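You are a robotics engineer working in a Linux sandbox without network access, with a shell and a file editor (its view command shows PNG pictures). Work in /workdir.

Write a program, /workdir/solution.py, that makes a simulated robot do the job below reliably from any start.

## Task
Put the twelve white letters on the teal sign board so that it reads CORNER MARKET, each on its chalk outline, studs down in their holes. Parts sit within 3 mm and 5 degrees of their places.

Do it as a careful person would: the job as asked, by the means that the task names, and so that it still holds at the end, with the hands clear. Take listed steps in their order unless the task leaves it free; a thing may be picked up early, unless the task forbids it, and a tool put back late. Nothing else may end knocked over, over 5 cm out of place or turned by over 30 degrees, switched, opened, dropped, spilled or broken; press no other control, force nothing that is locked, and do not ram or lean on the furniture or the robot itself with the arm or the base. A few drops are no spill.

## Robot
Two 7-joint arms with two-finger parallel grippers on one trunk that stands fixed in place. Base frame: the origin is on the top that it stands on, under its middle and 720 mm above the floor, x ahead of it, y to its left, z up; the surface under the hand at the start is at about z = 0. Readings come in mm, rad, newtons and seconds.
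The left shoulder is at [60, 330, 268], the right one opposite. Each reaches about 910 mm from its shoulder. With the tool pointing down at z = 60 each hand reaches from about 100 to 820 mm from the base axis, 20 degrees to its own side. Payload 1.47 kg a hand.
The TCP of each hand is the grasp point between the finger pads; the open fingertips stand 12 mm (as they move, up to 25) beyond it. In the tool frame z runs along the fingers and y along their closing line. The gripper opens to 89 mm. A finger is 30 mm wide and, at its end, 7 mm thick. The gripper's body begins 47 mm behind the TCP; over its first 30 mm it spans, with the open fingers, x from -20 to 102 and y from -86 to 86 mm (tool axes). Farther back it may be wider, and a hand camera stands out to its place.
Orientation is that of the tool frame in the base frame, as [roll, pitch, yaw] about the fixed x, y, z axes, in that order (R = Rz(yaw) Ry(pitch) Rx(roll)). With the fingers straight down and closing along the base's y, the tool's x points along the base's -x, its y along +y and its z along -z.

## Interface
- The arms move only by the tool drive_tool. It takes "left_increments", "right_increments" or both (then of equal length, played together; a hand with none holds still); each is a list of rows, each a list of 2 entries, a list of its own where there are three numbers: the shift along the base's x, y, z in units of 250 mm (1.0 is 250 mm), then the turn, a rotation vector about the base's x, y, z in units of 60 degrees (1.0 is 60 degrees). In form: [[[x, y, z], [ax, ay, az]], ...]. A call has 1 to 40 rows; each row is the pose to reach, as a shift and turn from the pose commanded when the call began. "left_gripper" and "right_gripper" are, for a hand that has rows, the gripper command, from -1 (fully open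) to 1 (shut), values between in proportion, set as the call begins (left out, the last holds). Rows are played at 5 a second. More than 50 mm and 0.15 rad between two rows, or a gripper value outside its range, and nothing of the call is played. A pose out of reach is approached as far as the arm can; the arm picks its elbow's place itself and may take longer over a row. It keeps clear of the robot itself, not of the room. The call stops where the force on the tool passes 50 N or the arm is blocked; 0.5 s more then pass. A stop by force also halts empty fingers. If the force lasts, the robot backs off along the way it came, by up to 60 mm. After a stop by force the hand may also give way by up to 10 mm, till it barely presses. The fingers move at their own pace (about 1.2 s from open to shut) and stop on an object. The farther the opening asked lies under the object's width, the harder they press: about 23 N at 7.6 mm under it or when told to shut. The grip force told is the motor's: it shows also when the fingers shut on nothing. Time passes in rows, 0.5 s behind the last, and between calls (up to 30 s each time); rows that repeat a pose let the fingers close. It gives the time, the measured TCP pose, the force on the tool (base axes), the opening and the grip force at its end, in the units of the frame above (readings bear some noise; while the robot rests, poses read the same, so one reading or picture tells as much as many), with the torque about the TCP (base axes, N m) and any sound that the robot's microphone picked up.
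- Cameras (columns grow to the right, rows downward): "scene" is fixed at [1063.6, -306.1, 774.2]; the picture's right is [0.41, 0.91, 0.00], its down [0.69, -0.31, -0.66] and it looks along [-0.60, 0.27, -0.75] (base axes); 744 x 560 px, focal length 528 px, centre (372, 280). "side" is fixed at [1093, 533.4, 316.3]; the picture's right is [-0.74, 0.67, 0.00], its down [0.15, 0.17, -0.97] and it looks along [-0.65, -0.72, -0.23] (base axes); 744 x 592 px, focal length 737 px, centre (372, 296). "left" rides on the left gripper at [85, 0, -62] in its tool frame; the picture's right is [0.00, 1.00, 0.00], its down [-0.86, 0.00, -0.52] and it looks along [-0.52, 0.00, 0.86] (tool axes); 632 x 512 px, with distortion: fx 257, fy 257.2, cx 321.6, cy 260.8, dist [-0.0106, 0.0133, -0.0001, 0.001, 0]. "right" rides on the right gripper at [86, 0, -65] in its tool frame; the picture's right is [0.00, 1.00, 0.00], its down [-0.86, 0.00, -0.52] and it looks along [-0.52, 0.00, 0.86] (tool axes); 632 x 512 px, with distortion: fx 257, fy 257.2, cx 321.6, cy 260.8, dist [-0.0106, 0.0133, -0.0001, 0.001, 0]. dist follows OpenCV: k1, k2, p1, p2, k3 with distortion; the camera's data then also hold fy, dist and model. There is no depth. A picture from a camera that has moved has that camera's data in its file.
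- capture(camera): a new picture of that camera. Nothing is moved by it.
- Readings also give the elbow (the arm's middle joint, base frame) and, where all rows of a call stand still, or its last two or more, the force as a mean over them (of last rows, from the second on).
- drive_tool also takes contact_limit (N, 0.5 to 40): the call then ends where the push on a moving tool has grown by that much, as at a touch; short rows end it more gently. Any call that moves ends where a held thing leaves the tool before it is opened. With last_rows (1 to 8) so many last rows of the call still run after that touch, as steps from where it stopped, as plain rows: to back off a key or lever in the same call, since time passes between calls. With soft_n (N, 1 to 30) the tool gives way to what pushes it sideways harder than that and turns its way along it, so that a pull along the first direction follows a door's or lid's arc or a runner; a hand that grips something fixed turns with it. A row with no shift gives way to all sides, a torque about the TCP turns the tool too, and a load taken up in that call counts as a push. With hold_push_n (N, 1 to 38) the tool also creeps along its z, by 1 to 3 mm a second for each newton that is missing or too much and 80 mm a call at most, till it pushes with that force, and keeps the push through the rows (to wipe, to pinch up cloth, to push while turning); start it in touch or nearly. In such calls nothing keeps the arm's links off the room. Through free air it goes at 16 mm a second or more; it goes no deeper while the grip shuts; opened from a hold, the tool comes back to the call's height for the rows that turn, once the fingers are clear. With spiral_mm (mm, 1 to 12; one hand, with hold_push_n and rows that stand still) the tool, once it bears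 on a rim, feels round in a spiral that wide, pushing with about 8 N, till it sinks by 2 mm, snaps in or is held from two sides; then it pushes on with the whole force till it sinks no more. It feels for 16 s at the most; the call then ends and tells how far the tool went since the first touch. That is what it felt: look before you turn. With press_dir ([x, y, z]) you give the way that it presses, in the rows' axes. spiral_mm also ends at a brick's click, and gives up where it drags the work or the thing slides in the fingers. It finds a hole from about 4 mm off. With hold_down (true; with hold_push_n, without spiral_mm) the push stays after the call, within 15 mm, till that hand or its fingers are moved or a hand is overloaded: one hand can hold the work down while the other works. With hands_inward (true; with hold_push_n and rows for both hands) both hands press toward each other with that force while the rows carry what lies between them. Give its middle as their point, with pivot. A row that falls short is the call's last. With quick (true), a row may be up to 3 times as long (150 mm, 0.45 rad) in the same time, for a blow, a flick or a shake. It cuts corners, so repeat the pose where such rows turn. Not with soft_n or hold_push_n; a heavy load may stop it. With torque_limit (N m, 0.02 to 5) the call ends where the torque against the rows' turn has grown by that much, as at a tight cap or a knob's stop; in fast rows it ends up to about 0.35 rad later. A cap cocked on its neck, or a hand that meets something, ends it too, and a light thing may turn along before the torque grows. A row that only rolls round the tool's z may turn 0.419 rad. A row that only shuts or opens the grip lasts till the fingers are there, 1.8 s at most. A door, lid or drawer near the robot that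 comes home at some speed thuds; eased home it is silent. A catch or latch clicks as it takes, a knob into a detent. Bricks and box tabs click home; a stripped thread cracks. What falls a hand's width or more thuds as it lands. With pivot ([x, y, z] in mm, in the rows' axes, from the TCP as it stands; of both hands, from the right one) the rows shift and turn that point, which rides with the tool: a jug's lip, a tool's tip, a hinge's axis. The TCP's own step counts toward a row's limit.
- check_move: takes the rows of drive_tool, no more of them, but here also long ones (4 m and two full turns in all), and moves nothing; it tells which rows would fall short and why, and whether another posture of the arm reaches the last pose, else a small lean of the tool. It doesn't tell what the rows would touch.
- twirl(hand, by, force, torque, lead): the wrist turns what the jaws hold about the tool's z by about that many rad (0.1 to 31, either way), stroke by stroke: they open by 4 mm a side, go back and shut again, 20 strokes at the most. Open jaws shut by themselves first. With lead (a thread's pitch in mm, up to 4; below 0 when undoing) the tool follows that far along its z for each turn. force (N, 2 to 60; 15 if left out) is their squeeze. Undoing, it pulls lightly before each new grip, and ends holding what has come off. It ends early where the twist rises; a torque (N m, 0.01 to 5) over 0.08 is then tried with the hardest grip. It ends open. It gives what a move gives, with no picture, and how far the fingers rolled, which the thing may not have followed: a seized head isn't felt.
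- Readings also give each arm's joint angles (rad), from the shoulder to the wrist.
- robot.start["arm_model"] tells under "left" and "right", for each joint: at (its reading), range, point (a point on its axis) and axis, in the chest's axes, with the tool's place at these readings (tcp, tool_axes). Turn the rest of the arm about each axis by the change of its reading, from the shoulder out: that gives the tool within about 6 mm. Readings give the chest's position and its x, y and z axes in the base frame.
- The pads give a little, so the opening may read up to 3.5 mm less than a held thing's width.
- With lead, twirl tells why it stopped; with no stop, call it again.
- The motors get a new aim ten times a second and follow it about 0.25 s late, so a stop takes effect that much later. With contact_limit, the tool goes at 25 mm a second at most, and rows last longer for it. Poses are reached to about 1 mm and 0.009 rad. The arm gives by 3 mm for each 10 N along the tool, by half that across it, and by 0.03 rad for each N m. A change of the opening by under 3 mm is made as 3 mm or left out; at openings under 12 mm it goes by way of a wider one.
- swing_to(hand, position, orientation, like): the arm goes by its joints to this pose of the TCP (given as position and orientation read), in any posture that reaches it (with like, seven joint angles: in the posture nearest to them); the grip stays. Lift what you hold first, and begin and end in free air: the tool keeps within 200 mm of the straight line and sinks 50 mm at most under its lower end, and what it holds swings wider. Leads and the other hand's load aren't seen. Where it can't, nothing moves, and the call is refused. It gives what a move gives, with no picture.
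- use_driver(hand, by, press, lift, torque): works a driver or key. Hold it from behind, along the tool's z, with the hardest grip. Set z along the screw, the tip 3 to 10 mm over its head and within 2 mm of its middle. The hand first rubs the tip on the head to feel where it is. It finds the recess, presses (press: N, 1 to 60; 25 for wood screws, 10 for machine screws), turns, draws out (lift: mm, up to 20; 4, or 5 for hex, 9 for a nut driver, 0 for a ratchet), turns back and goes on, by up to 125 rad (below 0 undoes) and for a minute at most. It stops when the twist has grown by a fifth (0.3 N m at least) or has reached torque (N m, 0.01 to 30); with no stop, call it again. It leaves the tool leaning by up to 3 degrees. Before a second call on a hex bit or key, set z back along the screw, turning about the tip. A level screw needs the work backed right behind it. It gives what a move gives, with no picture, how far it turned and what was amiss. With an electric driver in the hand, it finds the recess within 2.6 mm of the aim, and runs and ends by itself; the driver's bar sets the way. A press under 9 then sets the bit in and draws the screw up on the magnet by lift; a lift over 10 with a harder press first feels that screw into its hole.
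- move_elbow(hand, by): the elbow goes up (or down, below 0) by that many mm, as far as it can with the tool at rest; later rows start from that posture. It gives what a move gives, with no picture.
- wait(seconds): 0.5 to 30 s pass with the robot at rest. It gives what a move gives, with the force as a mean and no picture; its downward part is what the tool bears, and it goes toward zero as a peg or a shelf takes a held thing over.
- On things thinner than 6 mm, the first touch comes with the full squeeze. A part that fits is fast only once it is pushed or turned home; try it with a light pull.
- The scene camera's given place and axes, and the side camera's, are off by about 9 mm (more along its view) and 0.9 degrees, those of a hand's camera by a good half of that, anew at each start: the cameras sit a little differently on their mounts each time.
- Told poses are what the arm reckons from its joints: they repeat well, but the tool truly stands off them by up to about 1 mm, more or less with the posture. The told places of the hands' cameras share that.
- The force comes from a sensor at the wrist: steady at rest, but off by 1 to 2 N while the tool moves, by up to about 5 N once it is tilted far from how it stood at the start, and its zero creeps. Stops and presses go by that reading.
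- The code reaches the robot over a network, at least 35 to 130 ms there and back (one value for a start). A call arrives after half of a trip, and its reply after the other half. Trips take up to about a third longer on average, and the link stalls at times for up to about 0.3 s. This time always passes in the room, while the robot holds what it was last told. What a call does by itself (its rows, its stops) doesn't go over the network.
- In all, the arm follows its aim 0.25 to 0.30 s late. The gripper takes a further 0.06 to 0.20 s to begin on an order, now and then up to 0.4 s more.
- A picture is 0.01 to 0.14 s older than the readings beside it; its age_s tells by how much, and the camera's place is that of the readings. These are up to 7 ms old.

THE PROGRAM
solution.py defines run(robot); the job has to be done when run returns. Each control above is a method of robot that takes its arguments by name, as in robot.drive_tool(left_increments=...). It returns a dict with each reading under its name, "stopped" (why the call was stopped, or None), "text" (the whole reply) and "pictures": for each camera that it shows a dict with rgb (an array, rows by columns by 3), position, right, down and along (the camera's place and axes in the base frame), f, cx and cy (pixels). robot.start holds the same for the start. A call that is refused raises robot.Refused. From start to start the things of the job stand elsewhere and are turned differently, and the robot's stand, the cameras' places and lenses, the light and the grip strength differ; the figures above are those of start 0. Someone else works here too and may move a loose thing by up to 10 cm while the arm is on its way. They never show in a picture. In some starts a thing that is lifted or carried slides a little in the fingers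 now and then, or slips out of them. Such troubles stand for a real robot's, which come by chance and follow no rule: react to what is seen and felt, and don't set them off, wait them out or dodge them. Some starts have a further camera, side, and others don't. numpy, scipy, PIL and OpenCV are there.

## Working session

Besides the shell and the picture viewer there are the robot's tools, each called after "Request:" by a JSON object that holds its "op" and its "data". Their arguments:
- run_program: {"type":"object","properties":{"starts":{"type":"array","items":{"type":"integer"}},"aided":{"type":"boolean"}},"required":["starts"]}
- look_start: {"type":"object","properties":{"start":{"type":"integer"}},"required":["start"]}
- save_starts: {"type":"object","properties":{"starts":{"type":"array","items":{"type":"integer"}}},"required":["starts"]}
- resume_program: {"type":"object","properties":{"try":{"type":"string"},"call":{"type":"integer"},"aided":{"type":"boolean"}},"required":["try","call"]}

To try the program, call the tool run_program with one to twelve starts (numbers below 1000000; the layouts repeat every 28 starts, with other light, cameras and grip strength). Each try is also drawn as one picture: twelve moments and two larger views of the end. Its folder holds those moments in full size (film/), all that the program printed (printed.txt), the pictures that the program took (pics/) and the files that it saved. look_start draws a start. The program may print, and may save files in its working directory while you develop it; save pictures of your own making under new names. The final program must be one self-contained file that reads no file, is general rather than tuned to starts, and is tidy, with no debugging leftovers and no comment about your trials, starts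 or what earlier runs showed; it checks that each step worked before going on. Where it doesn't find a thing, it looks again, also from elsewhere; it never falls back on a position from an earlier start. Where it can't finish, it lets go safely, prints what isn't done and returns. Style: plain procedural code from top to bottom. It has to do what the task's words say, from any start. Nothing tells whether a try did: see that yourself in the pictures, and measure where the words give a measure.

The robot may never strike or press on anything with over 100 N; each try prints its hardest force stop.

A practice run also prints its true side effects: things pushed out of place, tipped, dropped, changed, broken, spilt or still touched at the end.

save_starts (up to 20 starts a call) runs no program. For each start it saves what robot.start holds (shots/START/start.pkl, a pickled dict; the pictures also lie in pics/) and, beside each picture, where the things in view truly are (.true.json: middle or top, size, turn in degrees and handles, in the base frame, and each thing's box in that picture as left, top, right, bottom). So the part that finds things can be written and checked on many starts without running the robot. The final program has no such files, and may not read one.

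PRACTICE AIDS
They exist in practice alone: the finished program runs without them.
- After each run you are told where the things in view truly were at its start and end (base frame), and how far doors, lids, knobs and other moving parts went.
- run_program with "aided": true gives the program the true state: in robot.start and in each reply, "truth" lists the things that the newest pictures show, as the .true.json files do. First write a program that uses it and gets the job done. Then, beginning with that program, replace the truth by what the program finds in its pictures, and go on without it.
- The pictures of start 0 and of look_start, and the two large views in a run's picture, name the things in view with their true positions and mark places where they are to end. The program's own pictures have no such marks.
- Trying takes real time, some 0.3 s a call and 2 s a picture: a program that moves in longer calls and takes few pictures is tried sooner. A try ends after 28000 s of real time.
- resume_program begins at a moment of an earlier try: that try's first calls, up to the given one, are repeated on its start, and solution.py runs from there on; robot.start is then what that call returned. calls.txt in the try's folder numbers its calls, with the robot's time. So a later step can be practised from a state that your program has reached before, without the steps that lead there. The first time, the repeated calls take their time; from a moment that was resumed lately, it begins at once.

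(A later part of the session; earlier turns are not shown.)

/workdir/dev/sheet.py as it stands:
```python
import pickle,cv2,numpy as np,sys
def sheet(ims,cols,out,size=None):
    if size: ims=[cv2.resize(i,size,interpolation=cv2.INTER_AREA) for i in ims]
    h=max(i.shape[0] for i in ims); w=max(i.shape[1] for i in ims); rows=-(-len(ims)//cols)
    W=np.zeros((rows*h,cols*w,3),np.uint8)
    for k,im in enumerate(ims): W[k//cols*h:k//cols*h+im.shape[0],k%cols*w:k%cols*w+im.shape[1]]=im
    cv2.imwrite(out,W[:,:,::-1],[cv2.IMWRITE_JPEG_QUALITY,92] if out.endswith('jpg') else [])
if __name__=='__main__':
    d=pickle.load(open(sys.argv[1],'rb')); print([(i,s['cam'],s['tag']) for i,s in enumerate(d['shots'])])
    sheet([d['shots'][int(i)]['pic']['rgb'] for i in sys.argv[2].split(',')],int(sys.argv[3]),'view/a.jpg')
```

```bash
cd /workdir && cat src/p5_fit.py src/p6_find.py
```

```text
# ---------------------------------------------------------------- fitting a letter's shape to pictures

def chroma(rgb):
    """How warm each pixel is; where red is overexposed, it is judged by green."""
    soft = blur(rgb, 0.7) + 3
    red = np.where(soft[..., 0] > 252, np.maximum(soft[..., 0], 1.09 * soft[..., 1]), soft[..., 0])
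    return np.log(red / soft[..., 2])


def uncovered(view):
    """The pixels that neither the hand nor the robot's fixed parts cover."""
    mask = view.inside.astype(np.uint8)
    solids = [apply(view.tool, box_skin(box, 20.0)) for box in hand_boxes(view.opening)[:11]]
    for a, b, radius in FIXED_PARTS:
        ball = radius * unit(box_skin(np.array([-np.ones(3), np.ones(3)]), 0.5))
        solids += [centre + ball for centre in np.linspace(a, b, int(3 * norm(np.subtract(a, b)) / radius))]
    for points in solids:
        points = points[(points - view.pose[:3, 3]) @ view.pose[:3, 2] > 10]
        if len(points):
            cv2.fillConvexPoly(mask, cv2.convexHull(project(view, points).astype(np.int32)), 0)
    return cv2.erode(mask, disc(4))


def prepare(view, neutral):
    """Replace a view's colours by layers for finding edges, and by what each pixel seems to show."""
    warmth, soft = chroma(view.rgb) - neutral, blur(view.rgb, 0.6)
    level = np.percentile(soft[:300, :, 1], 80)
    white = np.clip((0.2 - warmth) / 0.12, 0, 1) * np.clip((warmth + 0.3) / 0.15, 0, 1)
    white *= np.clip(soft[..., 1] / level / 0.1 - 2, 0, 1)
    warm = soft[..., 0] - np.exp(neutral) * soft[..., 2]
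    view.layers = np.dstack([soft[..., 1] / level, 1.5 * warm / level, white, view.inside]).astype(np.float32)
    kinds = np.dstack([np.ones_like(white), white, np.abs(warmth - 0.3) < 0.18, np.abs(warmth - 0.2) > 0.5])
    view.kinds, view.rgb = (255 * kinds * uncovered(view)[..., None]).astype(np.uint8), None
    return view


def spans(eye, ray, boxes):
    """Where lines from the eye enter and leave boxes."""
    ray = np.where(np.abs(ray) < 1e-6, 1e-6, ray)[..., None, :]
    low, high = (boxes[:, 0] - eye[..., None, :]) / ray, (boxes[:, 1] - eye[..., None, :]) / ray
    first, last = np.minimum(low, high), np.maximum(low, high)
    return (np.maximum(np.maximum(first[..., 0], first[..., 1]), np.maximum(first[..., 2], 0)),
            np.minimum(np.minimum(last[..., 0], last[..., 1]), last[..., 2]))


def behind_boxes(pose, boxes, eye, points):
    """Whether boxes, given in a frame, hide the points."""
    eye, points = apply(inverse(pose), eye[None])[0], apply(inverse(pose), points)
    first, last = spans(eye, unit(points - eye), boxes)
    return (np.minimum(last, norm(points - eye)[..., None] - 1) > first).any(-1)


def pierced(name, eye, points, beyond=-0.6):
    """Whether the lines from the eye to the points, all in a letter's frame, pass through its body."""
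    ray = unit(points - eye)
    first, last = spans(eye, ray, np.array([[(-26.5, -28, 0), (26.5, 28, THICK)]]))
    last = np.minimum(last, norm(points - eye)[..., None] + beyond)
    steps = first + (last - first) * np.linspace(0, 1, 9)
    pixels = (eye[..., None, :2] + 40) * 4 + steps[..., None] * (ray[..., None, :2] * 4)
    return (sample(shape(name).depth, pixels) > 0.35).any(-1) & (last > first)[..., 0]


def hidden(view, points, board, letters):
    """Whether the hand, the jig or other letters hide the points in a view."""
    eye = view.pose[:3, 3]
    covered = behind_boxes(view.tool, hand_boxes(view.opening)[:11], eye, points) | behind_boxes(board, JIG, eye, points)
    for letter in letters:
        if norm(letter.pose[:3, 3] - points.reshape(-1, 3)[0]) < 130:
            back = inverse(letter.pose)
            covered |= pierced(letter.name, apply(back, eye[None])[0], apply(back, points))
    return covered


@lru_cache(None)
def edges(name, spacing):
    """Points on a letter's edges, with each edge's direction and the normals of the two faces that meet in it."""
    parts = []
    for ring in shape(name).rings:
        points, direction = along_ring(ring, spacing, 1.0)
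        if len(ring) > 15:
            points, direction = (part[::max(1, round(spacing / 4))] for part in (points, direction))
        for z, side in ((0, -1), (THICK, 1)):
            parts.append((at_height(points, z), at_height(direction, 0), outward(direction),
                          np.tile(side * UP, (len(points), 1))))
        before, after = outward(unit(ring - np.roll(ring, 1, 0))), outward(unit(np.roll(ring, -1, 0) - ring))
        sharp = np.sum(before * after, 1) < 0.8
        for i, z in enumerate(np.linspace(2, THICK - 2, round(15 / spacing))):
            keep = sharp | (i % 3 == 1)
            parts.append((at_height(ring[keep], z), np.tile(UP, (keep.sum(), 1)), before[keep], after[keep]))
    return [np.concatenate(part) for part in zip(*parts)]


def seen_edges(name, poses, view, spacing, board, letters):
    """Per pose and edge point: whether it shows, whether the letter lies on each side of it, and how sure it is."""
    points, direction, first, second = edges(name, spacing)
    eye = apply(inverse(poses), view.pose[None, :3, 3])
    ray = unit(points - eye)
    facing = [-np.sum(ray * normal, -1) for normal in (first, second)]
    shows = ((facing[0] * facing[1] < 0) | (np.sum(first * second, -1) < 0.8)) & (np.maximum(*facing) > 0)
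    world = apply(poses, points)
    shows &= ~pierced(name, eye, points) & (sample(view.layers, project(view, world))[..., 3] > 0.99)
    shows[shows] = ~hidden(view, world[shows], board, letters) if shows.any() else []
    aside = 1.5 * unit(np.cross(direction, ray))
    lit = [(poses[:, 2, :3] @ normal.T) * (cosine > 0.1) for normal, cosine in zip((first, second), facing)]
    return SimpleNamespace(shows=shows, sides=[pierced(name, eye, points + s * aside, 200) for s in (-1, 1)],
                           sure=np.clip(0.35 + np.maximum(*lit), 0.35, 1))


def search_edges(name, poses, view, seen, spacing, reach):
    """For the edge points that show: how far off the picture's edge lies, how clear it is, and the pose's effect."""
    points, direction = edges(name, spacing)[:2]
    which, index = np.nonzero(seen.shows)
    world = apply(poses, points)[which, index]
    sight = world - view.pose[:3, 3]
    aside = unit(np.cross((direction @ np.swapaxes(poses[:, :3, :3], 1, 2))[which, index], sight))
    pixels = project(view, world)
    across = project(view, world + aside) - pixels
    step = max(0.6, reach / 6) / np.clip(np.median(norm(across)), 1, 1.6) if len(which) else 1
    offsets = np.arange(-np.ceil(reach / step) - 2, np.ceil(reach / step) + 2.1) * step
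    values = sample(view.layers, pixels[:, None] + offsets[:, None] * across[:, None])
    change = values[:, 2:, :2] - values[:, :-2, :2]
    slope = np.hypot(change[..., 0], change[..., 1]) / min(1, 2 * step / 2.5)
    left, peak, right = slope[:, :-2], slope[:, 1:-1], slope[:, 2:]
    offset = offsets[2:-2] + step * np.clip((right - left) / np.maximum(4 * peak - 2 * left - 2 * right, 1e-6), -0.5, 0.5)
    clear = peak ** 2 / (peak ** 2 + 0.09 ** 2) * (peak >= np.maximum(left, right))
    for side, white in zip(seen.sides, (values[:, :-4, 2], values[:, 4:, 2])):
        clear *= np.where(side[which, index, None], 0.3 + 0.7 * white, 1 - 0.4 * white)
    best = np.argmax(clear * np.exp(-2 * (offset / reach) ** 2), 1)
    offset, clear = (np.take_along_axis(part, best[:, None], 1)[:, 0] for part in (offset, clear))
    lever = world - apply(poses, shape(name).middle[None])[which, 0]
    return which, offset, clear, seen.sure[which, index], np.c_[aside, np.cross(lever, aside)]


def fit_edges(name, poses, views, reaches, spacing, board, letters=()):
    """Move poses of a letter till its edges lie on those in the pictures; returns them with their scores."""
    stiffness = np.diag([1.0] * 3 + [500.0] * 3) * 0.3
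    for turn_no, reach in enumerate(reaches):
        if turn_no % 4 == 0:
            seen = [seen_edges(name, poses, view, spacing, board, letters) for view in views]
        found = [search_edges(name, poses, view, known, spacing, reach) for view, known in zip(views, seen)]
        which, offset, clear, sure, effect = (np.concatenate(part) for part in zip(*found))
        member = (which == np.arange(len(poses))[:, None]).astype(np.float32)
        rest = offset
        for _ in range(3):
            weight = member * (clear * sure / (1 + (3 * rest / reach) ** 2))
            normal = (weight @ (effect[:, :, None] * effect[:, None]).reshape(-1, 36)).reshape(-1, 6, 6) + stiffness
            change = np.linalg.solve(normal, (weight @ (effect * offset[:, None]))[..., None])[..., 0]
            rest = offset - np.sum(effect * change[which], 1)
        centres = shift(apply(poses, shape(name).middle[None])[:, 0])
        poses = centres @ nudge(change) @ inverse(centres) @ poses
    support = clear * np.exp(-(rest / max(0.8, reach / 2.5)) ** 2)
    return poses, member @ (support - 0.35 * sure) * spacing / len(views), member @ (support * sure) / (member @ sure + 1)


# ---------------------------------------------------------------- finding letters on the table

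CELL = 3.0  # the spacing of the plan view
WINDOW = grid(*[np.arange(-13, 14) * CELL] * 2)
WINDOW = WINDOW[norm(WINDOW) < 42]
TABLE = np.stack(np.meshgrid(np.arange(-60, 1030, CELL), np.arange(-420, 421, CELL), indexing="ij"), -1)
SHOWN, WHITE, WOOD, OTHER = range(4)  # the layers of a view's kinds


@lru_cache(None)
def plan_views(name):
    """A letter in attitudes all over the sphere, and for each what it should show from above."""
    form, count = shape(name), 140
    heights, spin = np.linspace(1, -1, count), np.arange(count) * 2.39996
    ups = np.c_[np.sqrt(1 - heights[:, None] ** 2) * np.c_[np.cos(spin), np.sin(spin)], heights]
    ups = np.r_[rests(name)[:, 2, :3], ups]
    attitudes, patterns = frame(onto(ups, UP)) @ shift((0, 0, -THICK / 2)), []
    for attitude in attitudes:
        points = apply(attitude, form.body)
        order = np.argsort(points[:, 2])
        columns, rows = np.round(points[order, :2] / 1.5 + 32).astype(int).T
        lit = np.zeros((65, 65), np.float32)
        lit[rows, columns] = 1 + np.clip(1.6 * form.normals[order] @ attitude[2, :3], 0, 1)
        body = blur(lit > 0, 1.0)
        pattern = np.dstack([body, blur(np.maximum(lit - 1, 0), 1.0), np.clip(blur(body, 2.5) - body, 0, 1)])
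        patterns.append(sample(pattern, WINDOW / 1.5 + 32))
    return attitudes, np.array(patterns)


def agreement(views, points, kind):
    """The share of the views, among those that show the points, in which they look like a kind of thing."""
    total = sum(sample(view.kinds, project(view, points)) / 255 for view in views)
    return total[..., kind] / (total[..., SHOWN] + 0.05)


def whiteness(cell, views, places):
    """How surely something white stands at these places of the table."""
    ground = height_at(cell.ground, places)
    return np.max([agreement(views, np.dstack([places, ground + z]), WHITE) for z in np.arange(6, 50, 5.0)], 0) ** 5


def map_table(cell, views):
    """Note where the table is bare, and heap up in the height map whatever else lies on it."""
    points = np.dstack([TABLE, np.full(TABLE.shape[:2], 4.0)])
    beside_jig = height_at(cell.ground, TABLE) < cell.board[2, 3] - 20
    cell.bare = beside_jig & (agreement(views, points, WOOD) > 0.5)
    heap = (beside_jig & (agreement(views, points, OTHER) > 0.7)).astype(np.uint8)
    heap = cv2.morphologyEx(heap, cv2.MORPH_OPEN, disc(3))
    heap |= cv2.dilate(heap, disc(30)) & (agreement(views, points, SHOWN) < 0.5)
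    heap = cv2.morphologyEx(heap, cv2.MORPH_CLOSE, disc(7))
    heights = np.minimum(0.9 * CELL * cv2.distanceTransform(heap, cv2.DIST_L2, 5) + 6 * heap, 100)
    cells = grid(*[np.arange(size) for size in MAP_SIZE]).reshape(MAP_SIZE + (2,)) + MAP_ORIGIN
    cell.clutter = np.maximum(sample(heights, (cells - TABLE[0, 0])[..., ::-1] / CELL), cell.ground)


def views_of(views, point, count):
    """The views that show a point best, from directions that differ."""
    around = point + 25 * grid((-1, 0, 1), (-1, 0, 1), (0,))
    worth = np.array([(sample(view.kinds, project(view, around))[:, SHOWN].mean() / 255) ** 3 for view in views])
    sights = np.array([view.pose[:3, 3] - point for view in views])
    worth *= (200 / norm(sights)) ** 2 * (unit(sights)[:, 2] > 0.6)
    chosen = []
    while len(chosen) < count and worth.max() > 0.08:
        chosen.append(worth.argmax())
        worth *= np.clip(norm(unit(sights) - unit(sights[chosen[-1]])) / 0.5, 0, 1)
    return [views[i] for i in chosen]


def stud_contrast(cell, name, pose, views, letters):
    """How plainly the studs that should show at this pose do show, from -1 to 1 for each."""
    total = 0.0
    for view in views:
        axis = np.array([(x, y, z) for x, y in STUDS[name] for z in (-4, -6, -8)])
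        points, eye = apply(pose, axis), view.pose[:3, 3]
        shows = ~pierced(name, apply(inverse(pose), eye[None])[0], axis) & ~hidden(view, points, cell.board, letters)
        aside = unit(np.cross(pose[:3, 2] + 1e-3, points - eye))
        values = sample(view.layers, project(view, points[:, None] + np.linspace(-4, 4, 9)[:, None] * aside[:, None]))
        shows &= values[..., 3].min(1) > 0.99
        colours = values[..., :2] - values[:, :1, :2]
        blends = colours[:, None, -1:] * np.linspace(0, 1, 12)[:, None]
        total += np.clip(norm(colours[:, 2:7, None] - blends).min(2).max(1) / 0.06 - 1.3, -1, 1) @ shows
    return total / 3 / len(views)


def rest_gap(cell, name, poses, sink=STUD_LENGTH):
    """How far a letter floats over the table or the jig; studs may sink into the racks and the board, which have holes."""
    body, pins = (apply(poses, points) for points in (shape(name).body[::7], shape(name).pins[::3]))
    under = height_at(cell.firm, pins)
    gaps = np.c_[body[..., 2] - height_at(cell.firm, body), pins[..., 2] - under + sink * (under > cell.board[2, 3] - 2)]
    return np.percentile(gaps, 0.3, axis=1)


def guesses(cell, views, spot):
    """Likely poses of each letter near a spot, from how the place looks from above."""
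    half = 22
    places = spot + grid(*[np.arange(-half, half + 1) * CELL] * 2).reshape(2 * half + 1, -1, 2)
    plan = (whiteness(cell, views, places) * unexplained(cell, places)).astype(np.float32).T
    shifts = grid(*[np.arange(-21, 22, 3.5)] * 2)
    shifts = shifts[norm(shifts) < 22]
    spins = turn(np.outer(np.arange(30) * np.pi / 15, UP))
    patches = sample(plan, ((WINDOW @ np.swapaxes(spins[:, :2, :2], 1, 2))[:, None] + shifts[:, None]) / CELL + half)
    found = {}
    for name in OUTLINES:
        attitudes, patterns = plan_views(name)
        body, lit, around = np.moveaxis(patterns, -1, 0)
        scores = patches.reshape(-1, len(WINDOW)) @ (0.5 * (body + lit) - around).T - (0.12 * body + 0.38 * lit).sum(1)
        scores = scores.reshape(len(spins), len(shifts), -1)
        places, scores = scores.argmax(1), scores.max(1)
        scores[:, :len(rests(name)) + 1] += 4
        spin, attitude = np.unravel_index(np.argsort(-scores, None)[:400], scores.shape)
        poses = frame(spins[spin], at_height(spot + shifts[places[spin, attitude]], 0)) @ attitudes[attitude]
        keep = distinct(poses, 16, 0.45)
        poses = poses[keep]
        poses[:, 2, 3] -= rest_gap(cell, name, poses, 0.7 * STUD_LENGTH)
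        found[name] = poses, scores[spin, attitude][keep]
    return found


def distinct(poses, count, angle):
    """The indices of the first poses that differ from all before them."""
    left, chosen = np.ones(len(poses), bool), []
    while left.any() and len(chosen) < count:
        chosen.append(left.argmax())
        distance, turned = apart(poses, poses[chosen[-1]])
        left &= (turned > angle) | (distance > 25 * angle)
    return chosen


def unexplained(cell, places):
    """Whether the places lie clear of the letters known so far and of the robot."""
    free = off_robot(np.concatenate([places, np.full(places.shape[:-1] + (1,), 20.0)], -1)) > 18
    for letter in cell.letters:
        if letter is not cell.held:
            taken = np.zeros((121, 121), np.uint8)
            taken[tuple(np.round(shape(letter.name).skin @ letter.pose[:2, :3].T + 60).astype(int).T[::-1])] = 1
            free &= sample(cv2.dilate(taken, disc(3)), places - letter.pose[:2, 3] + 60) == 0
    return free


def varied(pose, turns, shifts=((0, 0, 0),)):
    """A letter's pose, turned about its body's middle and shifted by each of the given amounts in its own frame."""
    centre = shift((0, 0, THICK / 2))
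    return (pose @ centre @ frame(turn(turns)[:, None], shifts) @ inverse(centre)).reshape(-1, 4, 4)


def judged(cell, name, poses, views, others):
    """Closely fitted poses of a letter, scored by its edges, its studs and how it rests."""
    poses, scores, shares = fit_edges(name, poses, views, (4, 3, 2.5, 2, 2, 1.5), 3.0, cell.board, others)
    gaps = rest_gap(cell, name, poses)
    scores += 20 * np.array([stud_contrast(cell, name, pose, views, others) for pose in poses])
    scores -= 5 * np.clip(-gaps - 3, 0, 8) + 2 * np.clip(gaps - 3, 0, 6)
    return [SimpleNamespace(name=name, pose=pose, score=score, share=share, place=None)
            for pose, score, share in zip(poses, scores, shares)]


def polished(cell, name, poses, views, others):
    """The best fits that grow from rough poses of a letter, each also turned over."""
    poses, scores, _ = fit_edges(name, poses, views, (7, 6, 5, 4, 4, 3), 6.0, cell.board, others)
    order = [i for i in np.argsort(-scores) if scores[i] >= scores.max() - 25]
    poses = poses[order][distinct(poses[order], 2, 0.15)]
    poses = np.concatenate([varied(pose, np.pi * np.eye(4)[:, :3]) for pose in poses])
    return judged(cell, name, poses[distinct(poses, 8, 0.15)], views, others)


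def refit(cell, letter, views, others):
    """A letter fitted anew, from its pose and from poses near it."""
    tilts = 0.3 * np.array([(0, 0, 0), (1, 0, 0), (-1, 0, 0), (0, 1, 0), (0, -1, 0)])
    poses = varied(letter.pose, tilts, [(0, 0, 0), (0, 0, 5), (0, 0, -5)])
    return max(polished(cell, letter.name, poses, views, others), key=lambda fit: fit.score)


def recognise(cell, views, spot):
    """The letter that explains best what the views show at a spot, or None."""
    views = views_of(views, np.r_[spot, 20], 4)
    if len(views) < 2:
        return None
    found = guesses(cell, views, spot)
    least = 0.6 * max(scores.max() for _, scores in found.values())
    fits = [fit for name, (poses, scores) in found.items() if scores.max() > least
            for fit in polished(cell, name, poses[scores > least], views, cell.letters)]
    if not fits:
        return None
    best = max(fits, key=lambda fit: fit.score)
    return max(best, refit(cell, best, views, cell.letters), key=lambda fit: fit.score)


def is_sure(letter):
    return letter is not None and letter.score > 35 and letter.share > 0.36


def white_spots(cell, plan):
    """Where the plan view shows something white of a letter's size that no known letter explains; likeliest first."""
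    plan = (plan * unexplained(cell, TABLE)).astype(np.float32)
    mass, around = (cv2.filter2D(plan, -1, disc(radius).astype(np.float32)) * CELL ** 2 for radius in (9, 19))
    worth, spots = np.where(mass > 200, np.minimum(mass, 1500) * mass / (around + 1) + 0.05 * mass, 0), []
    while worth.max() > 0:
        spot = TABLE.reshape(-1, 2)[worth.argmax()]
        worth[norm(TABLE - spot) < 45] = 0
        weight = plan * (norm(TABLE - spot) < 33)
        spots.append(np.tensordot(weight, TABLE, 2) / weight.sum())
    return spots


def find_letters(cell, views):
    """Add to the known letters those that the views show; returns the white spots that stay in doubt."""
    plan, doubts = whiteness(cell, views, TABLE), []
    while len(cell.letters) < len(PLACES) and len(doubts) < 10:
        spots = [spot for spot in white_spots(cell, plan) if all(norm(spot - doubt) > 12 for doubt in doubts)]
        if not spots:
            break
        letter = recognise(cell, views, spots[0])
        if is_sure(letter):
            cell.letters.append(letter)
        else:
            doubts.append(spots[0])
    return [spot for spot in white_spots(cell, plan) if any(norm(spot - doubt) < 25 for doubt in doubts)]
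```

```bash
cd /workdir && cat src/p7_plan.py dev/collect.py dev/lib.py dev/t8.py
```

```text
# ---------------------------------------------------------------- choosing grips and where to set a letter down

PLAY = 4.0  # the gap between an open finger and the letter
REGRIP = 3.0  # the cost of setting a letter down and taking it anew
BACK_OFF, LIFT = 50.0, 60.0


def contacts(name, axes, pads, side):
    """For each place of a pad: how far out it meets the letter, and the corners of the patch that it touches."""
    form, closing = shape(name), axes[:, 1]
    walls = form.walls[form.wall_normals @ closing * side > 0.2]
    points = at_height(form.flat[::5], THICK * (side > 0)) if closing[2] else walls
    points = (np.r_[points, form.pins[::3]] - (0, 0, THICK / 2)).astype(np.float32)
    across = (points @ (np.eye(3)[:, :2] if closing[2] else np.c_[UP, np.cross(UP, closing)])).T.astype(np.float32)
    x, out, z = (points @ axes * (1, side, 1)).T.astype(np.float32)
    beside, behind = np.abs(x - pads[:, :1]), pads[:, 1:] - z
    outmost = np.where((beside < 16.5) & (behind > -1.5), out, -99).max(1)
    touched = (beside < 13.5) & (behind > 1.5) & (behind < 32) & (out > outmost[:, None] - 0.4)
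    touched[:, -len(form.pins[::3]):] = False
    low, high = (sign * np.where(touched, sign * across[:, None], -99).max(2).T for sign in (-1, 1))
    return outmost, low, high


@lru_cache(None)
def grips(name):
    """The ways to hold a letter: the tool's poses in its frame, the widths, and costs that grow as the hold gets worse."""
    form = shape(name)
    sides = np.roll(form.rings[0], -1, 0) - form.rings[0]
    closings = np.r_[at_height(circle(24)[:12], 0), outward(unit(sides[norm(sides) > 20])), [UP]]
    closings = closings[[i for i in range(len(closings)) if not (np.abs(closings[:i] @ closings[i]) > 0.9995).any()]]
    pads = grid(np.arange(-18, 19, 4.5), np.arange(-10.5, 22, 3.5)).astype(np.float32)
    found = []
    for closing in closings:
        for approach in turn(np.outer(np.arange(24) * np.pi / 12, closing)) @ ((1, 0, 0) if closing[2] else UP):
            axes = np.c_[np.cross(closing, approach), closing, approach]
            (right, low, high), (left, other_low, other_high) = (contacts(name, axes, pads, side) for side in (1, -1))
            width, overlap = right + left, np.minimum(high, other_high) - np.maximum(low, other_low)
            spread = np.minimum(norm(high - low), norm(other_high - other_low))
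            depth = pads[:, 1] - ((form.hull - (0, 0, THICK / 2)) @ approach).min()
            good = ((spread > 5) & (depth < 52) & (overlap[:, 0] > 3) & (overlap[:, 1] > -0.15 * width)
                    & (width > 10) & (width < 88 - 2 * PLAY))
            cost = (np.clip(8 - overlap[:, 1], 0, 20) / 10 + np.clip(12 - overlap[:, 0], 0, 9) / 12
                    + np.clip(22 - spread, 0, 20) / 30 + np.abs(pads[:, 0]) / 60)[good]
            origins = np.c_[pads[good, 0], (right - left)[good] / 2, pads[good, 1] - fingertip(width[good])] @ axes.T
            for rolled in (axes, axes * [-1, -1, 1]):
                found.append((frame(rolled, origins + (0, 0, THICK / 2)), width[good], cost, np.full(len(cost), len(found))))
    return SimpleNamespace(**dict(zip(("poses", "widths", "costs", "kinds"), map(np.concatenate, zip(*found)))))


def lean_of(poses):
    return np.arccos(np.clip(-poses[..., 2, 2], -1, 1))


def crowding(poses, widths, room):
    """The cost of having the hand at these poses, open and shut on such widths: inf where it would touch anything."""
    costs = np.where(lean_of(poses) < 1.2, lean_of(poses) ** 2, np.inf)
    for width in np.unique(np.round(widths / 2) * 2):
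        blades, rest = hand_skin(width + 2 * PLAY)
        blades = np.r_[blades, hand_skin(width)[0]]
        checks = (blades[::11], room.tight, 1.8, 0), (rest, room.wide, 6, 14), (blades, room.tight, 1.8, 0), (blades, room.fair, -99, 3)
        for points, heights, least, ample in checks:
            some = np.nonzero(np.isfinite(costs) & (np.round(widths / 2) * 2 == width))[0]
            points = apply(poses[some].astype(np.float32), points.astype(np.float32))
            gaps = (points[..., 2] - height_at(heights, points)).min(1)
            costs[some] += np.where(gaps < least, np.inf, np.clip(ample - gaps, 0, 8) / 12)
    return costs


@lru_cache(None)
def level_top(height):
    heights = np.full(MAP_SIZE, height, np.float32)
    return SimpleNamespace(tight=heights, fair=heights, wide=heights)


def resting_costs(name, options):
    """The cost of each grip for each of a letter's rests on a bare top."""
    return np.array([crowding(rest @ options.poses, options.widths, level_top(0)) for rest in rests(name)])


@lru_cache(None)
def routes(name):
    """For each rest of a letter: the cost of all that it takes to get it onto the board, and the grip to begin with."""
    options, resting = grips(name), resting_costs(name, grips(name))
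    upright = (np.abs(options.poses[:, 1, 1]) > 0.999) & (lean_of(options.poses) < 0.3)
    onward = np.where(upright, crowding(options.poses, options.widths, level_top(0)), np.inf)
    for _ in range(3):
        totals = REGRIP + resting + options.costs + onward
        ahead = totals.min(1) + rests(name)[:, 2] @ np.r_[shape(name).middle, 1] / 15
        onward = np.minimum(onward, (resting + ahead[:, None]).min(0))
    return SimpleNamespace(resting=resting, ahead=ahead, first=totals.argmin(1))


def place_poses(cell, hand, name):
    """The empty places on the board for a letter, each with the poses that fill it."""
    taken = [letter.place for letter in cell.letters]
    return [(i, cell.boards[hand] @ frame(turn(spin * UP), (x, y, 0))) for i, (wanted, x, y) in enumerate(PLACES)
            if wanted == name and i not in taken for spin in (0, np.pi)[:1 + (name in REVERSIBLE)]]


def fits_in(name, pose, room):
    """Whether nothing lies where a letter's body is to go."""
    points = apply(pose, at_height(shape(name).flat, 0))
    return (height_at(room.tight, points) < points[:, 2] + 4).all()


def reach(cell, hand, poses, room, swivels=(0.0,)):
    """Postures for tool poses from which the hand can also back off and rise, with their costs (inf for none)."""
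    joints, costs = postures(cell, hand, poses, room, swivels)
    some = np.nonzero(np.isfinite(costs))[0]
    if len(some):
        further = np.stack([poses[some] @ shift(-BACK_OFF * UP), shift(LIFT * UP) @ poses[some]])
        others, reached = solve(cell.arms[hand], further, np.stack([joints[some]] * 2))
        near_robot = off_robot(apply(poses[some], hand_skin(66)[1][::3])).min(1) < 12
        costs[some[~(reached & arm_clear(cell.arms[hand], others, room)).all(0) | near_robot]] = np.inf
    return joints, 0.15 * costs


def free_spots(cell, hand, room, near):
    """Spots of bare table that are wide enough to turn a letter over in, and well within the hand's reach."""
    free = (cell.bare & (height_at(room.tight, TABLE) < cell.board[2, 3] - 20)).astype(np.uint8)
    free = cv2.morphologyEx(free, cv2.MORPH_CLOSE, disc(2))
    width = cv2.distanceTransform(np.pad(free, 1), cv2.DIST_L2, 5)[1:-1, 1:-1] * CELL
    distance = norm(TABLE - cell.arms[hand].point[0, :2])
    worth = np.minimum(width, 95) / 40 - np.abs(distance - 480) / 200 - norm(TABLE - near) / 600
    worth[(width < 58) | (np.abs(TABLE[..., 1]) > 315) | (distance > 760)] = -np.inf
    spots, costs = [], []
    while np.isfinite(worth.max()) and len(spots) < 12:
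        spots.append(TABLE.reshape(-1, 2)[worth.argmax()])
        costs.append(2.4 - worth.max())
        worth[norm(TABLE - spots[-1]) < 60] = -np.inf
    return np.array(spots).reshape(-1, 2), np.array(costs)


def stopover(cell, hand, letter, rest, grip, width, room):
    """The best pose on the table for a letter in the given rest, to be set down with this grip and taken up again."""
    options, first = grips(letter.name), routes(letter.name).first[rest]
    spots, costs = free_spots(cell, hand, room, letter.pose[:2, 3])
    spins = turn(np.outer(np.arange(12) * np.pi / 6, UP))
    poses = frame(spins, at_height(spots, cell.boards[hand][2, 3] - BOARD_HEIGHT)[:, None]).reshape(-1, 4, 4)
    poses, costs = poses @ rests(letter.name)[rest], np.repeat(costs, len(spins))
    costs += crowding(poses @ grip, np.full(len(poses), width), room)
    costs += crowding(poses @ options.poses[first], np.full(len(poses), options.widths[first]), room)
    poses, costs = poses[np.isfinite(costs)], costs[np.isfinite(costs)]
    costs += reach(cell, hand, poses @ grip, room)[1]
    costs += np.min([reach(cell, taker, poses @ options.poses[first], room)[1] + 0.5 * (taker != hand) for taker in HANDS], 0)
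    return poses[costs.argmin()] if np.isfinite(costs).any() else None


def best_move(cell, hand, letter, options, costs, resting, room, swivels=None):
    """The cheapest of the grips with a pose to carry the letter to; with swivels, one that can also pick it up."""
    some = np.isfinite(costs)
    goals = [(place, pose) for place, pose in place_poses(cell, hand, letter.name) if fits_in(letter.name, pose, room)]
    onward = np.full((len(goals), len(costs)), np.inf)
    for row, (_, pose) in zip(onward, goals):
        steep = some & (lean_of(options.poses) < 0.83)
        row[steep] = crowding(pose @ options.poses[steep], options.widths[steep], room) + 2 * lean_of(options.poses[steep]) ** 2
    totals = costs + np.r_[onward, resting + routes(letter.name).ahead[:, None]]
    goal, grip = np.unravel_index(np.argsort(totals, None)[:np.isfinite(totals).sum()], totals.shape)
    keep = np.sort(np.unique(goal * 9999 + options.kinds[grip], return_index=True)[1])[:700]
    goal, grip, totals = goal[keep], grip[keep], totals[goal[keep], grip[keep]]
    if swivels:
        distinct_grips, index = np.unique(grip, return_inverse=True)
        totals += reach(cell, hand, letter.pose @ options.poses[distinct_grips], room, swivels)[1][index]
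    direct = np.nonzero((goal < len(goals)) & np.isfinite(totals))[0]
    if len(direct):
        totals[direct] += reach(cell, hand, np.array([goals[i][1] for i in goal[direct]]) @ options.poses[grip[direct]], room)[1]
    for i in np.argsort(totals)[:min(8, np.isfinite(totals).sum())]:
        pose, width = options.poses[grip[i]], options.widths[grip[i]]
        place, target = goals[goal[i]] if goal[i] < len(goals) else (
            None, stopover(cell, hand, letter, goal[i] - len(goals), pose, width, room))
        if target is not None:
            return SimpleNamespace(hand=hand, grip=pose, width=width, place=place, target=target, cost=totals[i])
    return None


def plan_pick(cell, letter, hands):
    """The best way for one of the hands to take a letter, with where it is to go, or None."""
    room, options = obstacles(cell, without=letter), grips(letter.name)
    costs = options.costs + crowding(letter.pose @ options.poses, options.widths, room)
    for swivels in ((0.0,), SWIVELS):
        moves = [best_move(cell, hand, letter, options, costs, routes(letter.name).resting, room, swivels) for hand in hands]
        if any(moves):
            return min(filter(None, moves), key=lambda move: move.cost + 0.4 * (move.hand in cell.parked))
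    return None
import pickle,time
def run(robot):
    st=robot.start
    cell=SimpleNamespace(robot=robot,readings=st,arms={h:make_arm(st,h) for h in HANDS},parked=set(),held=None,letters=[],mount={h:np.eye(4) for h in HANDS},ground=np.full(MAP_SIZE,45,np.float32),clutter=np.zeros(MAP_SIZE,np.float32))
    cell.clutter[1000:,:]=110
    cell.aim={h:tool_pose(cell,h) for h in HANDS}
    room=obstacles(cell); shots=[]
    cap=robot.capture
    def rec(camera):
        r=cap(camera=camera); shots.append(dict(cam=camera,tag=tag,pic=r['pictures'][camera],tool=tool_pose(cell,camera),opening=opening_of(cell,camera),q=joint_angles(cell,camera),truth=r.get('truth'))); return r
    cell.robot=SimpleNamespace(capture=rec,swing_to=robot.swing_to,drive_tool=robot.drive_tool,Refused=robot.Refused,wait=robot.wait)
    B=np.array([420,36,26.])
    for h in HANDS:
        set_opening(cell,h,20)
        s=1 if h=='left' else -1
        tag='cal'
        for tilt,bear,roll in((.2,np.pi,0),(.5,s*1.57,-s*1.57),(.45,0,np.pi),(.45,-s*1.57,-s*1.57),(.5,np.pi,np.pi)):
            v=look(cell,h,B,[slanted(tilt,bear)],220,room,np.array([roll]))
            if v is None: print('no cal',h,tilt,bear,roll)
        tag='survey'
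        for k,y in enumerate((60,220) if h=='left' else (-110,-280)):
            for x in (790,620,450,280,120)[::1-2*k]:
                v=look(cell,h,np.array([x,y,15.]),[UP,slanted(.3,np.pi if x>500 else 0),slanted(.6,np.pi if x>500 else 0)],255,room,np.array([0,np.pi]))
                if v is None: print('no view',h,x,y)
    pickle.dump(dict(start=st,shots=shots),open('shots.pkl','wb'))
import pickle,time,sys,glob,json
sys.path.insert(0,'/workdir/dev')
from sheet import sheet
for f in sorted(glob.glob('/workdir/src/p*.py')): exec(compile(open(f).read(),f,'exec'))
np.set_printoptions(precision=2,suppress=True,linewidth=200)
def load_views(path):
    D=pickle.load(open(path,'rb')); V=[]
    for s in D['shots']:
        v=make_view(s['pic'],s['cam'],s['tool'],s['opening']); v.tag=s['tag']; v.age=s['pic']['age_s']; V.append(v)
    return D,V
def case(n):
    C=pickle.load(open(f'/workdir/dev/cal_{n}.pkl','rb')); D,V=load_views('/workdir/'+C['path'])
    V=[v for v in V if v.tag!='cal2']
    for v in V: v.pose=v.told@C['cal'][v.hand][1]
    th={}
    for f in glob.glob(f'/workdir/shots/{n%28}/pics/*.true.json'):
        for t in json.load(open(f))['things']:
            if 'letter' in t['name']: th[tuple(t['centre'])]=t
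    return V,C['cal'],list(th.values())
def table_chroma(views,ground):
    out=[]
    for v in views:
        px=grid(np.arange(4,630,4),np.arange(4,290,4)); P=on_level(v,px,0)
        ok=(height_at(ground,P)<6)&(P[:,0]>120)&(P[:,0]<790)&(abs(P[:,1])<380)
        out.append(sample(chroma(v.rgb),px[ok]))
    return np.median(np.concatenate(out))-.22
def setup(n):
    V,cal,T=case(n); board=cal['left'][0].copy(); board[:3,3]=(cal['left'][0][:3,3]+cal['right'][0][:3,3])/2
    cell=SimpleNamespace(board=board,ground=jig_heights(board),letters=[],held=None,clutter=np.zeros(MAP_SIZE,np.float32))
    cell.firm=cv2.erode(cell.ground,disc(3))
    for h in HANDS:
        W=[v for v in V if v.hand==h]; c=table_chroma(W,cell.ground)
        for v in W: rgb=v.rgb.astype(np.uint8); prepare(v,c); v.rgb=rgb
    return cell,V,T
def draw(cell,l,v,half=55,zoom=2.4):
    q=project(v,middle(l.name,l.pose)); half=half*250/norm(v.pose[:3,3]-l.pose[:3,3]); zoom=256/2/half
    M=np.array([[zoom,0,128-zoom*q[0]],[0,zoom,128-zoom*q[1]]]); im=cv2.warpAffine(v.rgb,M,(256,256),flags=cv2.INTER_CUBIC).clip(0,255).astype(np.uint8)
    s=seen_edges(l.name,l.pose[None],v,3.,cell.board,[k for k in cell.letters if k is not l]); P=edges(l.name,3.)[0][s.shows[0]]
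    for p in project(v,apply(l.pose,P))@M[:,:2].T+M[:,2]: cv2.circle(im,tuple((p*16).astype(int)),12,(255,0,0),-1,cv2.LINE_AA,4)
    for p in project(v,apply(l.pose,at_height(np.array(STUDS[l.name]),-10)))@M[:,:2].T+M[:,2]: cv2.circle(im,tuple((p*16).astype(int)),30,(0,0,255),-1,cv2.LINE_AA,4)
    return im
def describe(l):
    c=apply(l.pose,np.array([[0,0,4.]]))[0]
    return c,np.degrees(np.arctan2(l.pose[1,0],l.pose[0,0])),np.degrees(np.arccos(np.clip(l.pose[2,2],-1,1)))
exec(open('/workdir/dev/lib.py').read())
import os
if os.path.exists('/tmp/grips.pkl'):
    GG,RR=pickle.load(open('/tmp/grips.pkl','rb')); grips=GG.get; routes=RR.get
else: pickle.dump(({n:grips(n) for n in OUTLINES},{n:routes(n) for n in OUTLINES}),open('/tmp/grips.pkl','wb'))
def load_cell(n):
    cell=pickle.load(open(f'dev/cell_{n}.pkl','rb')); st=pickle.load(open(f'shots/{n%28}/start.pkl','rb'))
    cell.arms={h:make_arm(st,h) for h in HANDS}; cell.readings=st; cell.boards={h:cell.board for h in HANDS}; cell.parked={'left'}
    return cell
def one(n):
    cell=load_cell(n); out=[]; t0=time.time()
    while True:
        todo=sorted([l for l in cell.letters if l.place is None],key=lambda l:(l.pose[2,2]<.8, norm(l.pose[:2,3]-[400,-100])))
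        if not todo: break
        for l in todo:
            m=plan_pick(cell,l,HANDS)
            if m: break
            out.append('FAIL %s %s'%(l.name,describe(l)))
        else: break
        c,y,ti=describe(l)
        out.append('%s(%d,%d,t%d)%s L%d w%d c%.1f>%s'%(l.name,c[0],c[1],ti,m.hand[0],np.degrees(lean_of(l.pose@m.grip)),m.width,m.cost,('P L%d'%np.degrees(lean_of(m.target@m.grip))) if m.place is not None else '(%d,%d)L%d'%(*m.target[:2,3],np.degrees(lean_of(m.target@m.grip)))))
        l.pose=m.target; l.place=m.place; cell.parked={HANDS[m.hand=='left']}
        if len(out)>40: break
    return n,round(time.time()-t0),len(out),' | '.join(o for o in out if 'FAIL' in o or not o.endswith('P L0') or float(o.split(' c')[1].split('>')[0])>1.8)
if __name__=='__main__':
    from multiprocessing import Pool
    cv2.setNumThreads(1)
    for o in Pool(2).imap(one,[int(a) for a in sys.argv[1].split(',')] if len(sys.argv)>1 else [1,5,11,12,14,19,22,24,25,26,32]): print(*o,flush=True)
```

View /workdir/start0/pics/000_scene.png

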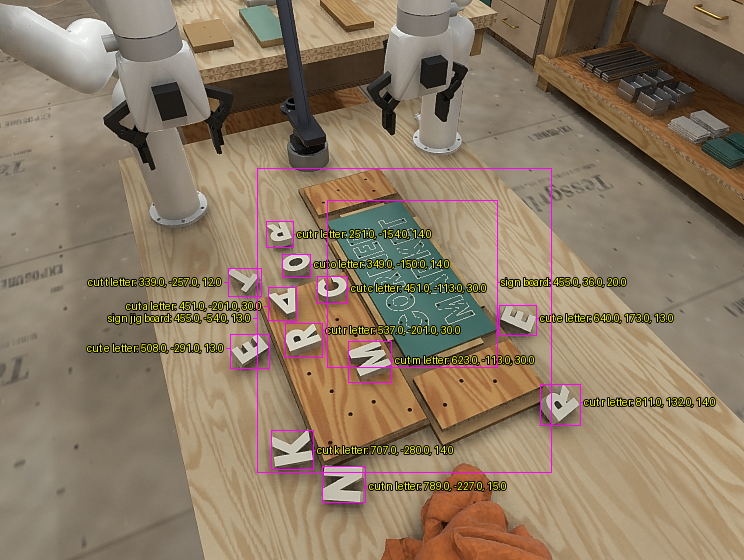

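```bash
cd /workdir && ls runs | tail -30 && ls runs/$(ls runs | tail -1) && cat dev/t6.py dev/prep.py dev/sheet.py && python3 -c "
import json
d=json.load(open('shots/0/pics/000_scene.true.json'))
print(d.keys())
for t in d['things']: print(t)
"
```

```text
003_start4
004_start0
005_start24
006_start26
007_start26
007_start32
008_start1
008_start11
008_start12
008_start14
008_start19
008_start22
008_start24
008_start25
008_start5
calls.txt
film
film.png
pics
printed.txt
shots.pkl
solution.py
exec(open('/workdir/dev/lib.py').read())
def one(n):
    cell,V,T=setup(n); out=[]; t0=time.time()
    map_table(cell,V)
    global recognise
    rec=recognise; log=[]
    def r2(c,v,s):
        l=rec(c,v,s); 
        if not is_sure(l): log.append((s.round().tolist(),l and (l.name,round(l.score),round(l.share,2))))
        return l
    recognise=r2
    d=find_letters(cell,V); recognise=rec
    for l in cell.letters:
        c,y,ti=describe(l); t=min(T,key=lambda t:norm(c-t['centre']))
        ok=l.name.lower()==t['name'][4] and norm(c-t['centre'])<4 and abs(ti-t['tilt'])<7 and (ti>60 or abs((y-t['yaw']+90)%180-90)<5)
        if not ok or l.score<55: out.append((ok,l.name,c.round(),round(y),round(ti),round(l.score),round(l.share,2),t['name'],t['centre'],t['tilt']))
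    pickle.dump(cell,open(f'dev/cell_{n}.pkl','wb'))
    im=np.dstack([obstacles(cell).tight[::3,::3]*2.5]*3); b=cell.bare; im[30:30+b.shape[0],20:20+b.shape[1],1]+=b*50
    return (n,len(cell.letters),round(time.time()-t0),out,log),im.clip(0,255).astype(np.uint8)
from multiprocessing import Pool
cv2.setNumThreads(1); ims=[]
for o,im in Pool(2).imap(one,[int(a) for a in sys.argv[1].split(',')] if len(sys.argv)>1 else [1,5,11,12,14,19,22,24,25,26,32]): print(*o); ims.append(im)
sheet(ims,6,'view/a.jpg')
exec(open('/workdir/dev/lib.py').read())
import os
for p in sorted(glob.glob('runs/00[78]_start*/shots.pkl')):
    n=int(p.split('start')[1].split('/')[0])
    D,V=load_views(p); out={}
    for h in HANDS:
        S=[(v,*m) for v in V if v.hand==h and v.tag=='cal' for m in [match_holes(v)] if m is not None]
        b,m,r=adjust(S); out[h]=(b,m)
        print(n,h,len(S),b[:3,3],rotvec(b[:3,:3]@turn(np.pi*UP))*1000,m[:3,3],rotvec(m[:3,:3])*1000,round(r,3))
    pickle.dump(dict(path=p,cal=out),open(f'dev/cal_{n}.pkl','wb'))
import pickle,cv2,numpy as np,sys
def sheet(ims,cols,out,size=None):
    if size: ims=[cv2.resize(i,size,interpolation=cv2.INTER_AREA) for i in ims]
    h=max(i.shape[0] for i in ims); w=max(i.shape[1] for i in ims); rows=-(-len(ims)//cols)
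    W=np.zeros((rows*h,cols*w,3),np.uint8)
    for k,im in enumerate(ims): W[k//cols*h:k//cols*h+im.shape[0],k%cols*w:k%cols*w+im.shape[1]]=im
    cv2.imwrite(out,W[:,:,::-1],[cv2.IMWRITE_JPEG_QUALITY,92] if out.endswith('jpg') else [])
if __name__=='__main__':
    d=pickle.load(open(sys.argv[1],'rb')); print([(i,s['cam'],s['tag']) for i,s in enumerate(d['shots'])])
    sheet([d['shots'][int(i)]['pic']['rgb'] for i in sys.argv[2].split(',')],int(sys.argv[3]),'view/a.jpg')
dict_keys(['time_s', 'things'])
{'name': 'cut c letter', 'centre': [451.0, -113.0, 30.0], 'size': [47.0, 55.0, 28.0], 'yaw': 180.0, 'tilt': 0, 'foot_top_z': [16.0, 44.0], 'box': [317, 276, 347, 303]}
{'name': 'cut o letter', 'centre': [349.0, -150.0, 14.0], 'size': [45.0, 56.0, 28.0], 'yaw': -175.0, 'tilt': 0, 'foot_top_z': [0.0, 28.0], 'box': [282, 254, 310, 277]}
{'name': 'cut r letter', 'centre': [537.0, -201.0, 30.0], 'size': [40.0, 56.0, 28.0], 'yaw': -180.0, 'tilt': 0, 'foot_top_z': [16.0, 44.0], 'box': [285, 323, 322, 357]}
{'name': 'cut n letter', 'centre': [789.0, -227.0, 15.0], 'size': [46.0, 56.0, 28.0], 'yaw': -28.0, 'tilt': 20, 'foot_top_z': [-9.0, 40.0], 'box': [322, 466, 365, 502]}
{'name': 'cut e letter', 'centre': [508.0, -291.0, 13.0], 'size': [32.0, 56.0, 28.0], 'yaw': -160.0, 'tilt': 22, 'foot_top_z': [-9.0, 36.0], 'box': [230, 334, 269, 368]}
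{'name': 'cut r letter', 'centre': [811.0, 132.0, 14.0], 'size': [40.0, 56.0, 28.0], 'yaw': -169.0, 'tilt': 19, 'foot_top_z': [-9.0, 38.0], 'box': [540, 384, 580, 425]}
{'name': 'cut m letter', 'centre': [623.0, -113.0, 30.0], 'size': [52.0, 56.0, 28.0], 'yaw': 180.0, 'tilt': 0, 'foot_top_z': [16.0, 44.0], 'box': [348, 341, 391, 382]}
{'name': 'cut a letter', 'centre': [451.0, -201.0, 30.0], 'size': [52.0, 56.0, 28.0], 'yaw': -90.0, 'tilt': 0, 'foot_top_z': [16.0, 44.0], 'box': [268, 287, 296, 320]}
{'name': 'cut r letter', 'centre': [251.0, -154.0, 14.0], 'size': [40.0, 56.0, 28.0], 'yaw': -92.0, 'tilt': 0, 'foot_top_z': [0.0, 28.0], 'box': [266, 221, 293, 247]}
{'name': 'cut k letter', 'centre': [707.0, -280.0, 14.0], 'size': [46.0, 56.0, 28.0], 'yaw': 168.0, 'tilt': 18, 'foot_top_z': [-10.0, 38.0], 'box': [271, 430, 313, 469]}
{'name': 'cut e letter', 'centre': [640.0, 173.0, 13.0], 'size': [32.0, 56.0, 28.0], 'yaw': 129.0, 'tilt': 22, 'foot_top_z': [-9.0, 36.0], 'box': [499, 305, 536, 335]}
{'name': 'cut t letter', 'centre': [339.0, -257.0, 12.0], 'size': [40.0, 56.0, 28.0], 'yaw': -58.0, 'tilt': 17, 'foot_top_z': [-10.0, 34.0], 'box': [228, 268, 261, 296]}
{'name': 'sign board', 'centre': [455.0, 36.0, 20.0], 'size': [390.0, 174.0, 12.0], 'yaw': 180.0, 'tilt': 0, 'foot_top_z': [14.0, 26.0], 'box': [327, 200, 497, 367]}
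{'name': 'sign jig board', 'centre': [455.0, -54.0, 13.0], 'size': [680.0, 386.0, 26.0], 'yaw': 180.0, 'tilt': 0, 'foot_top_z': [0.0, 26.0], 'box': [257, 168, 551, 472]}
```

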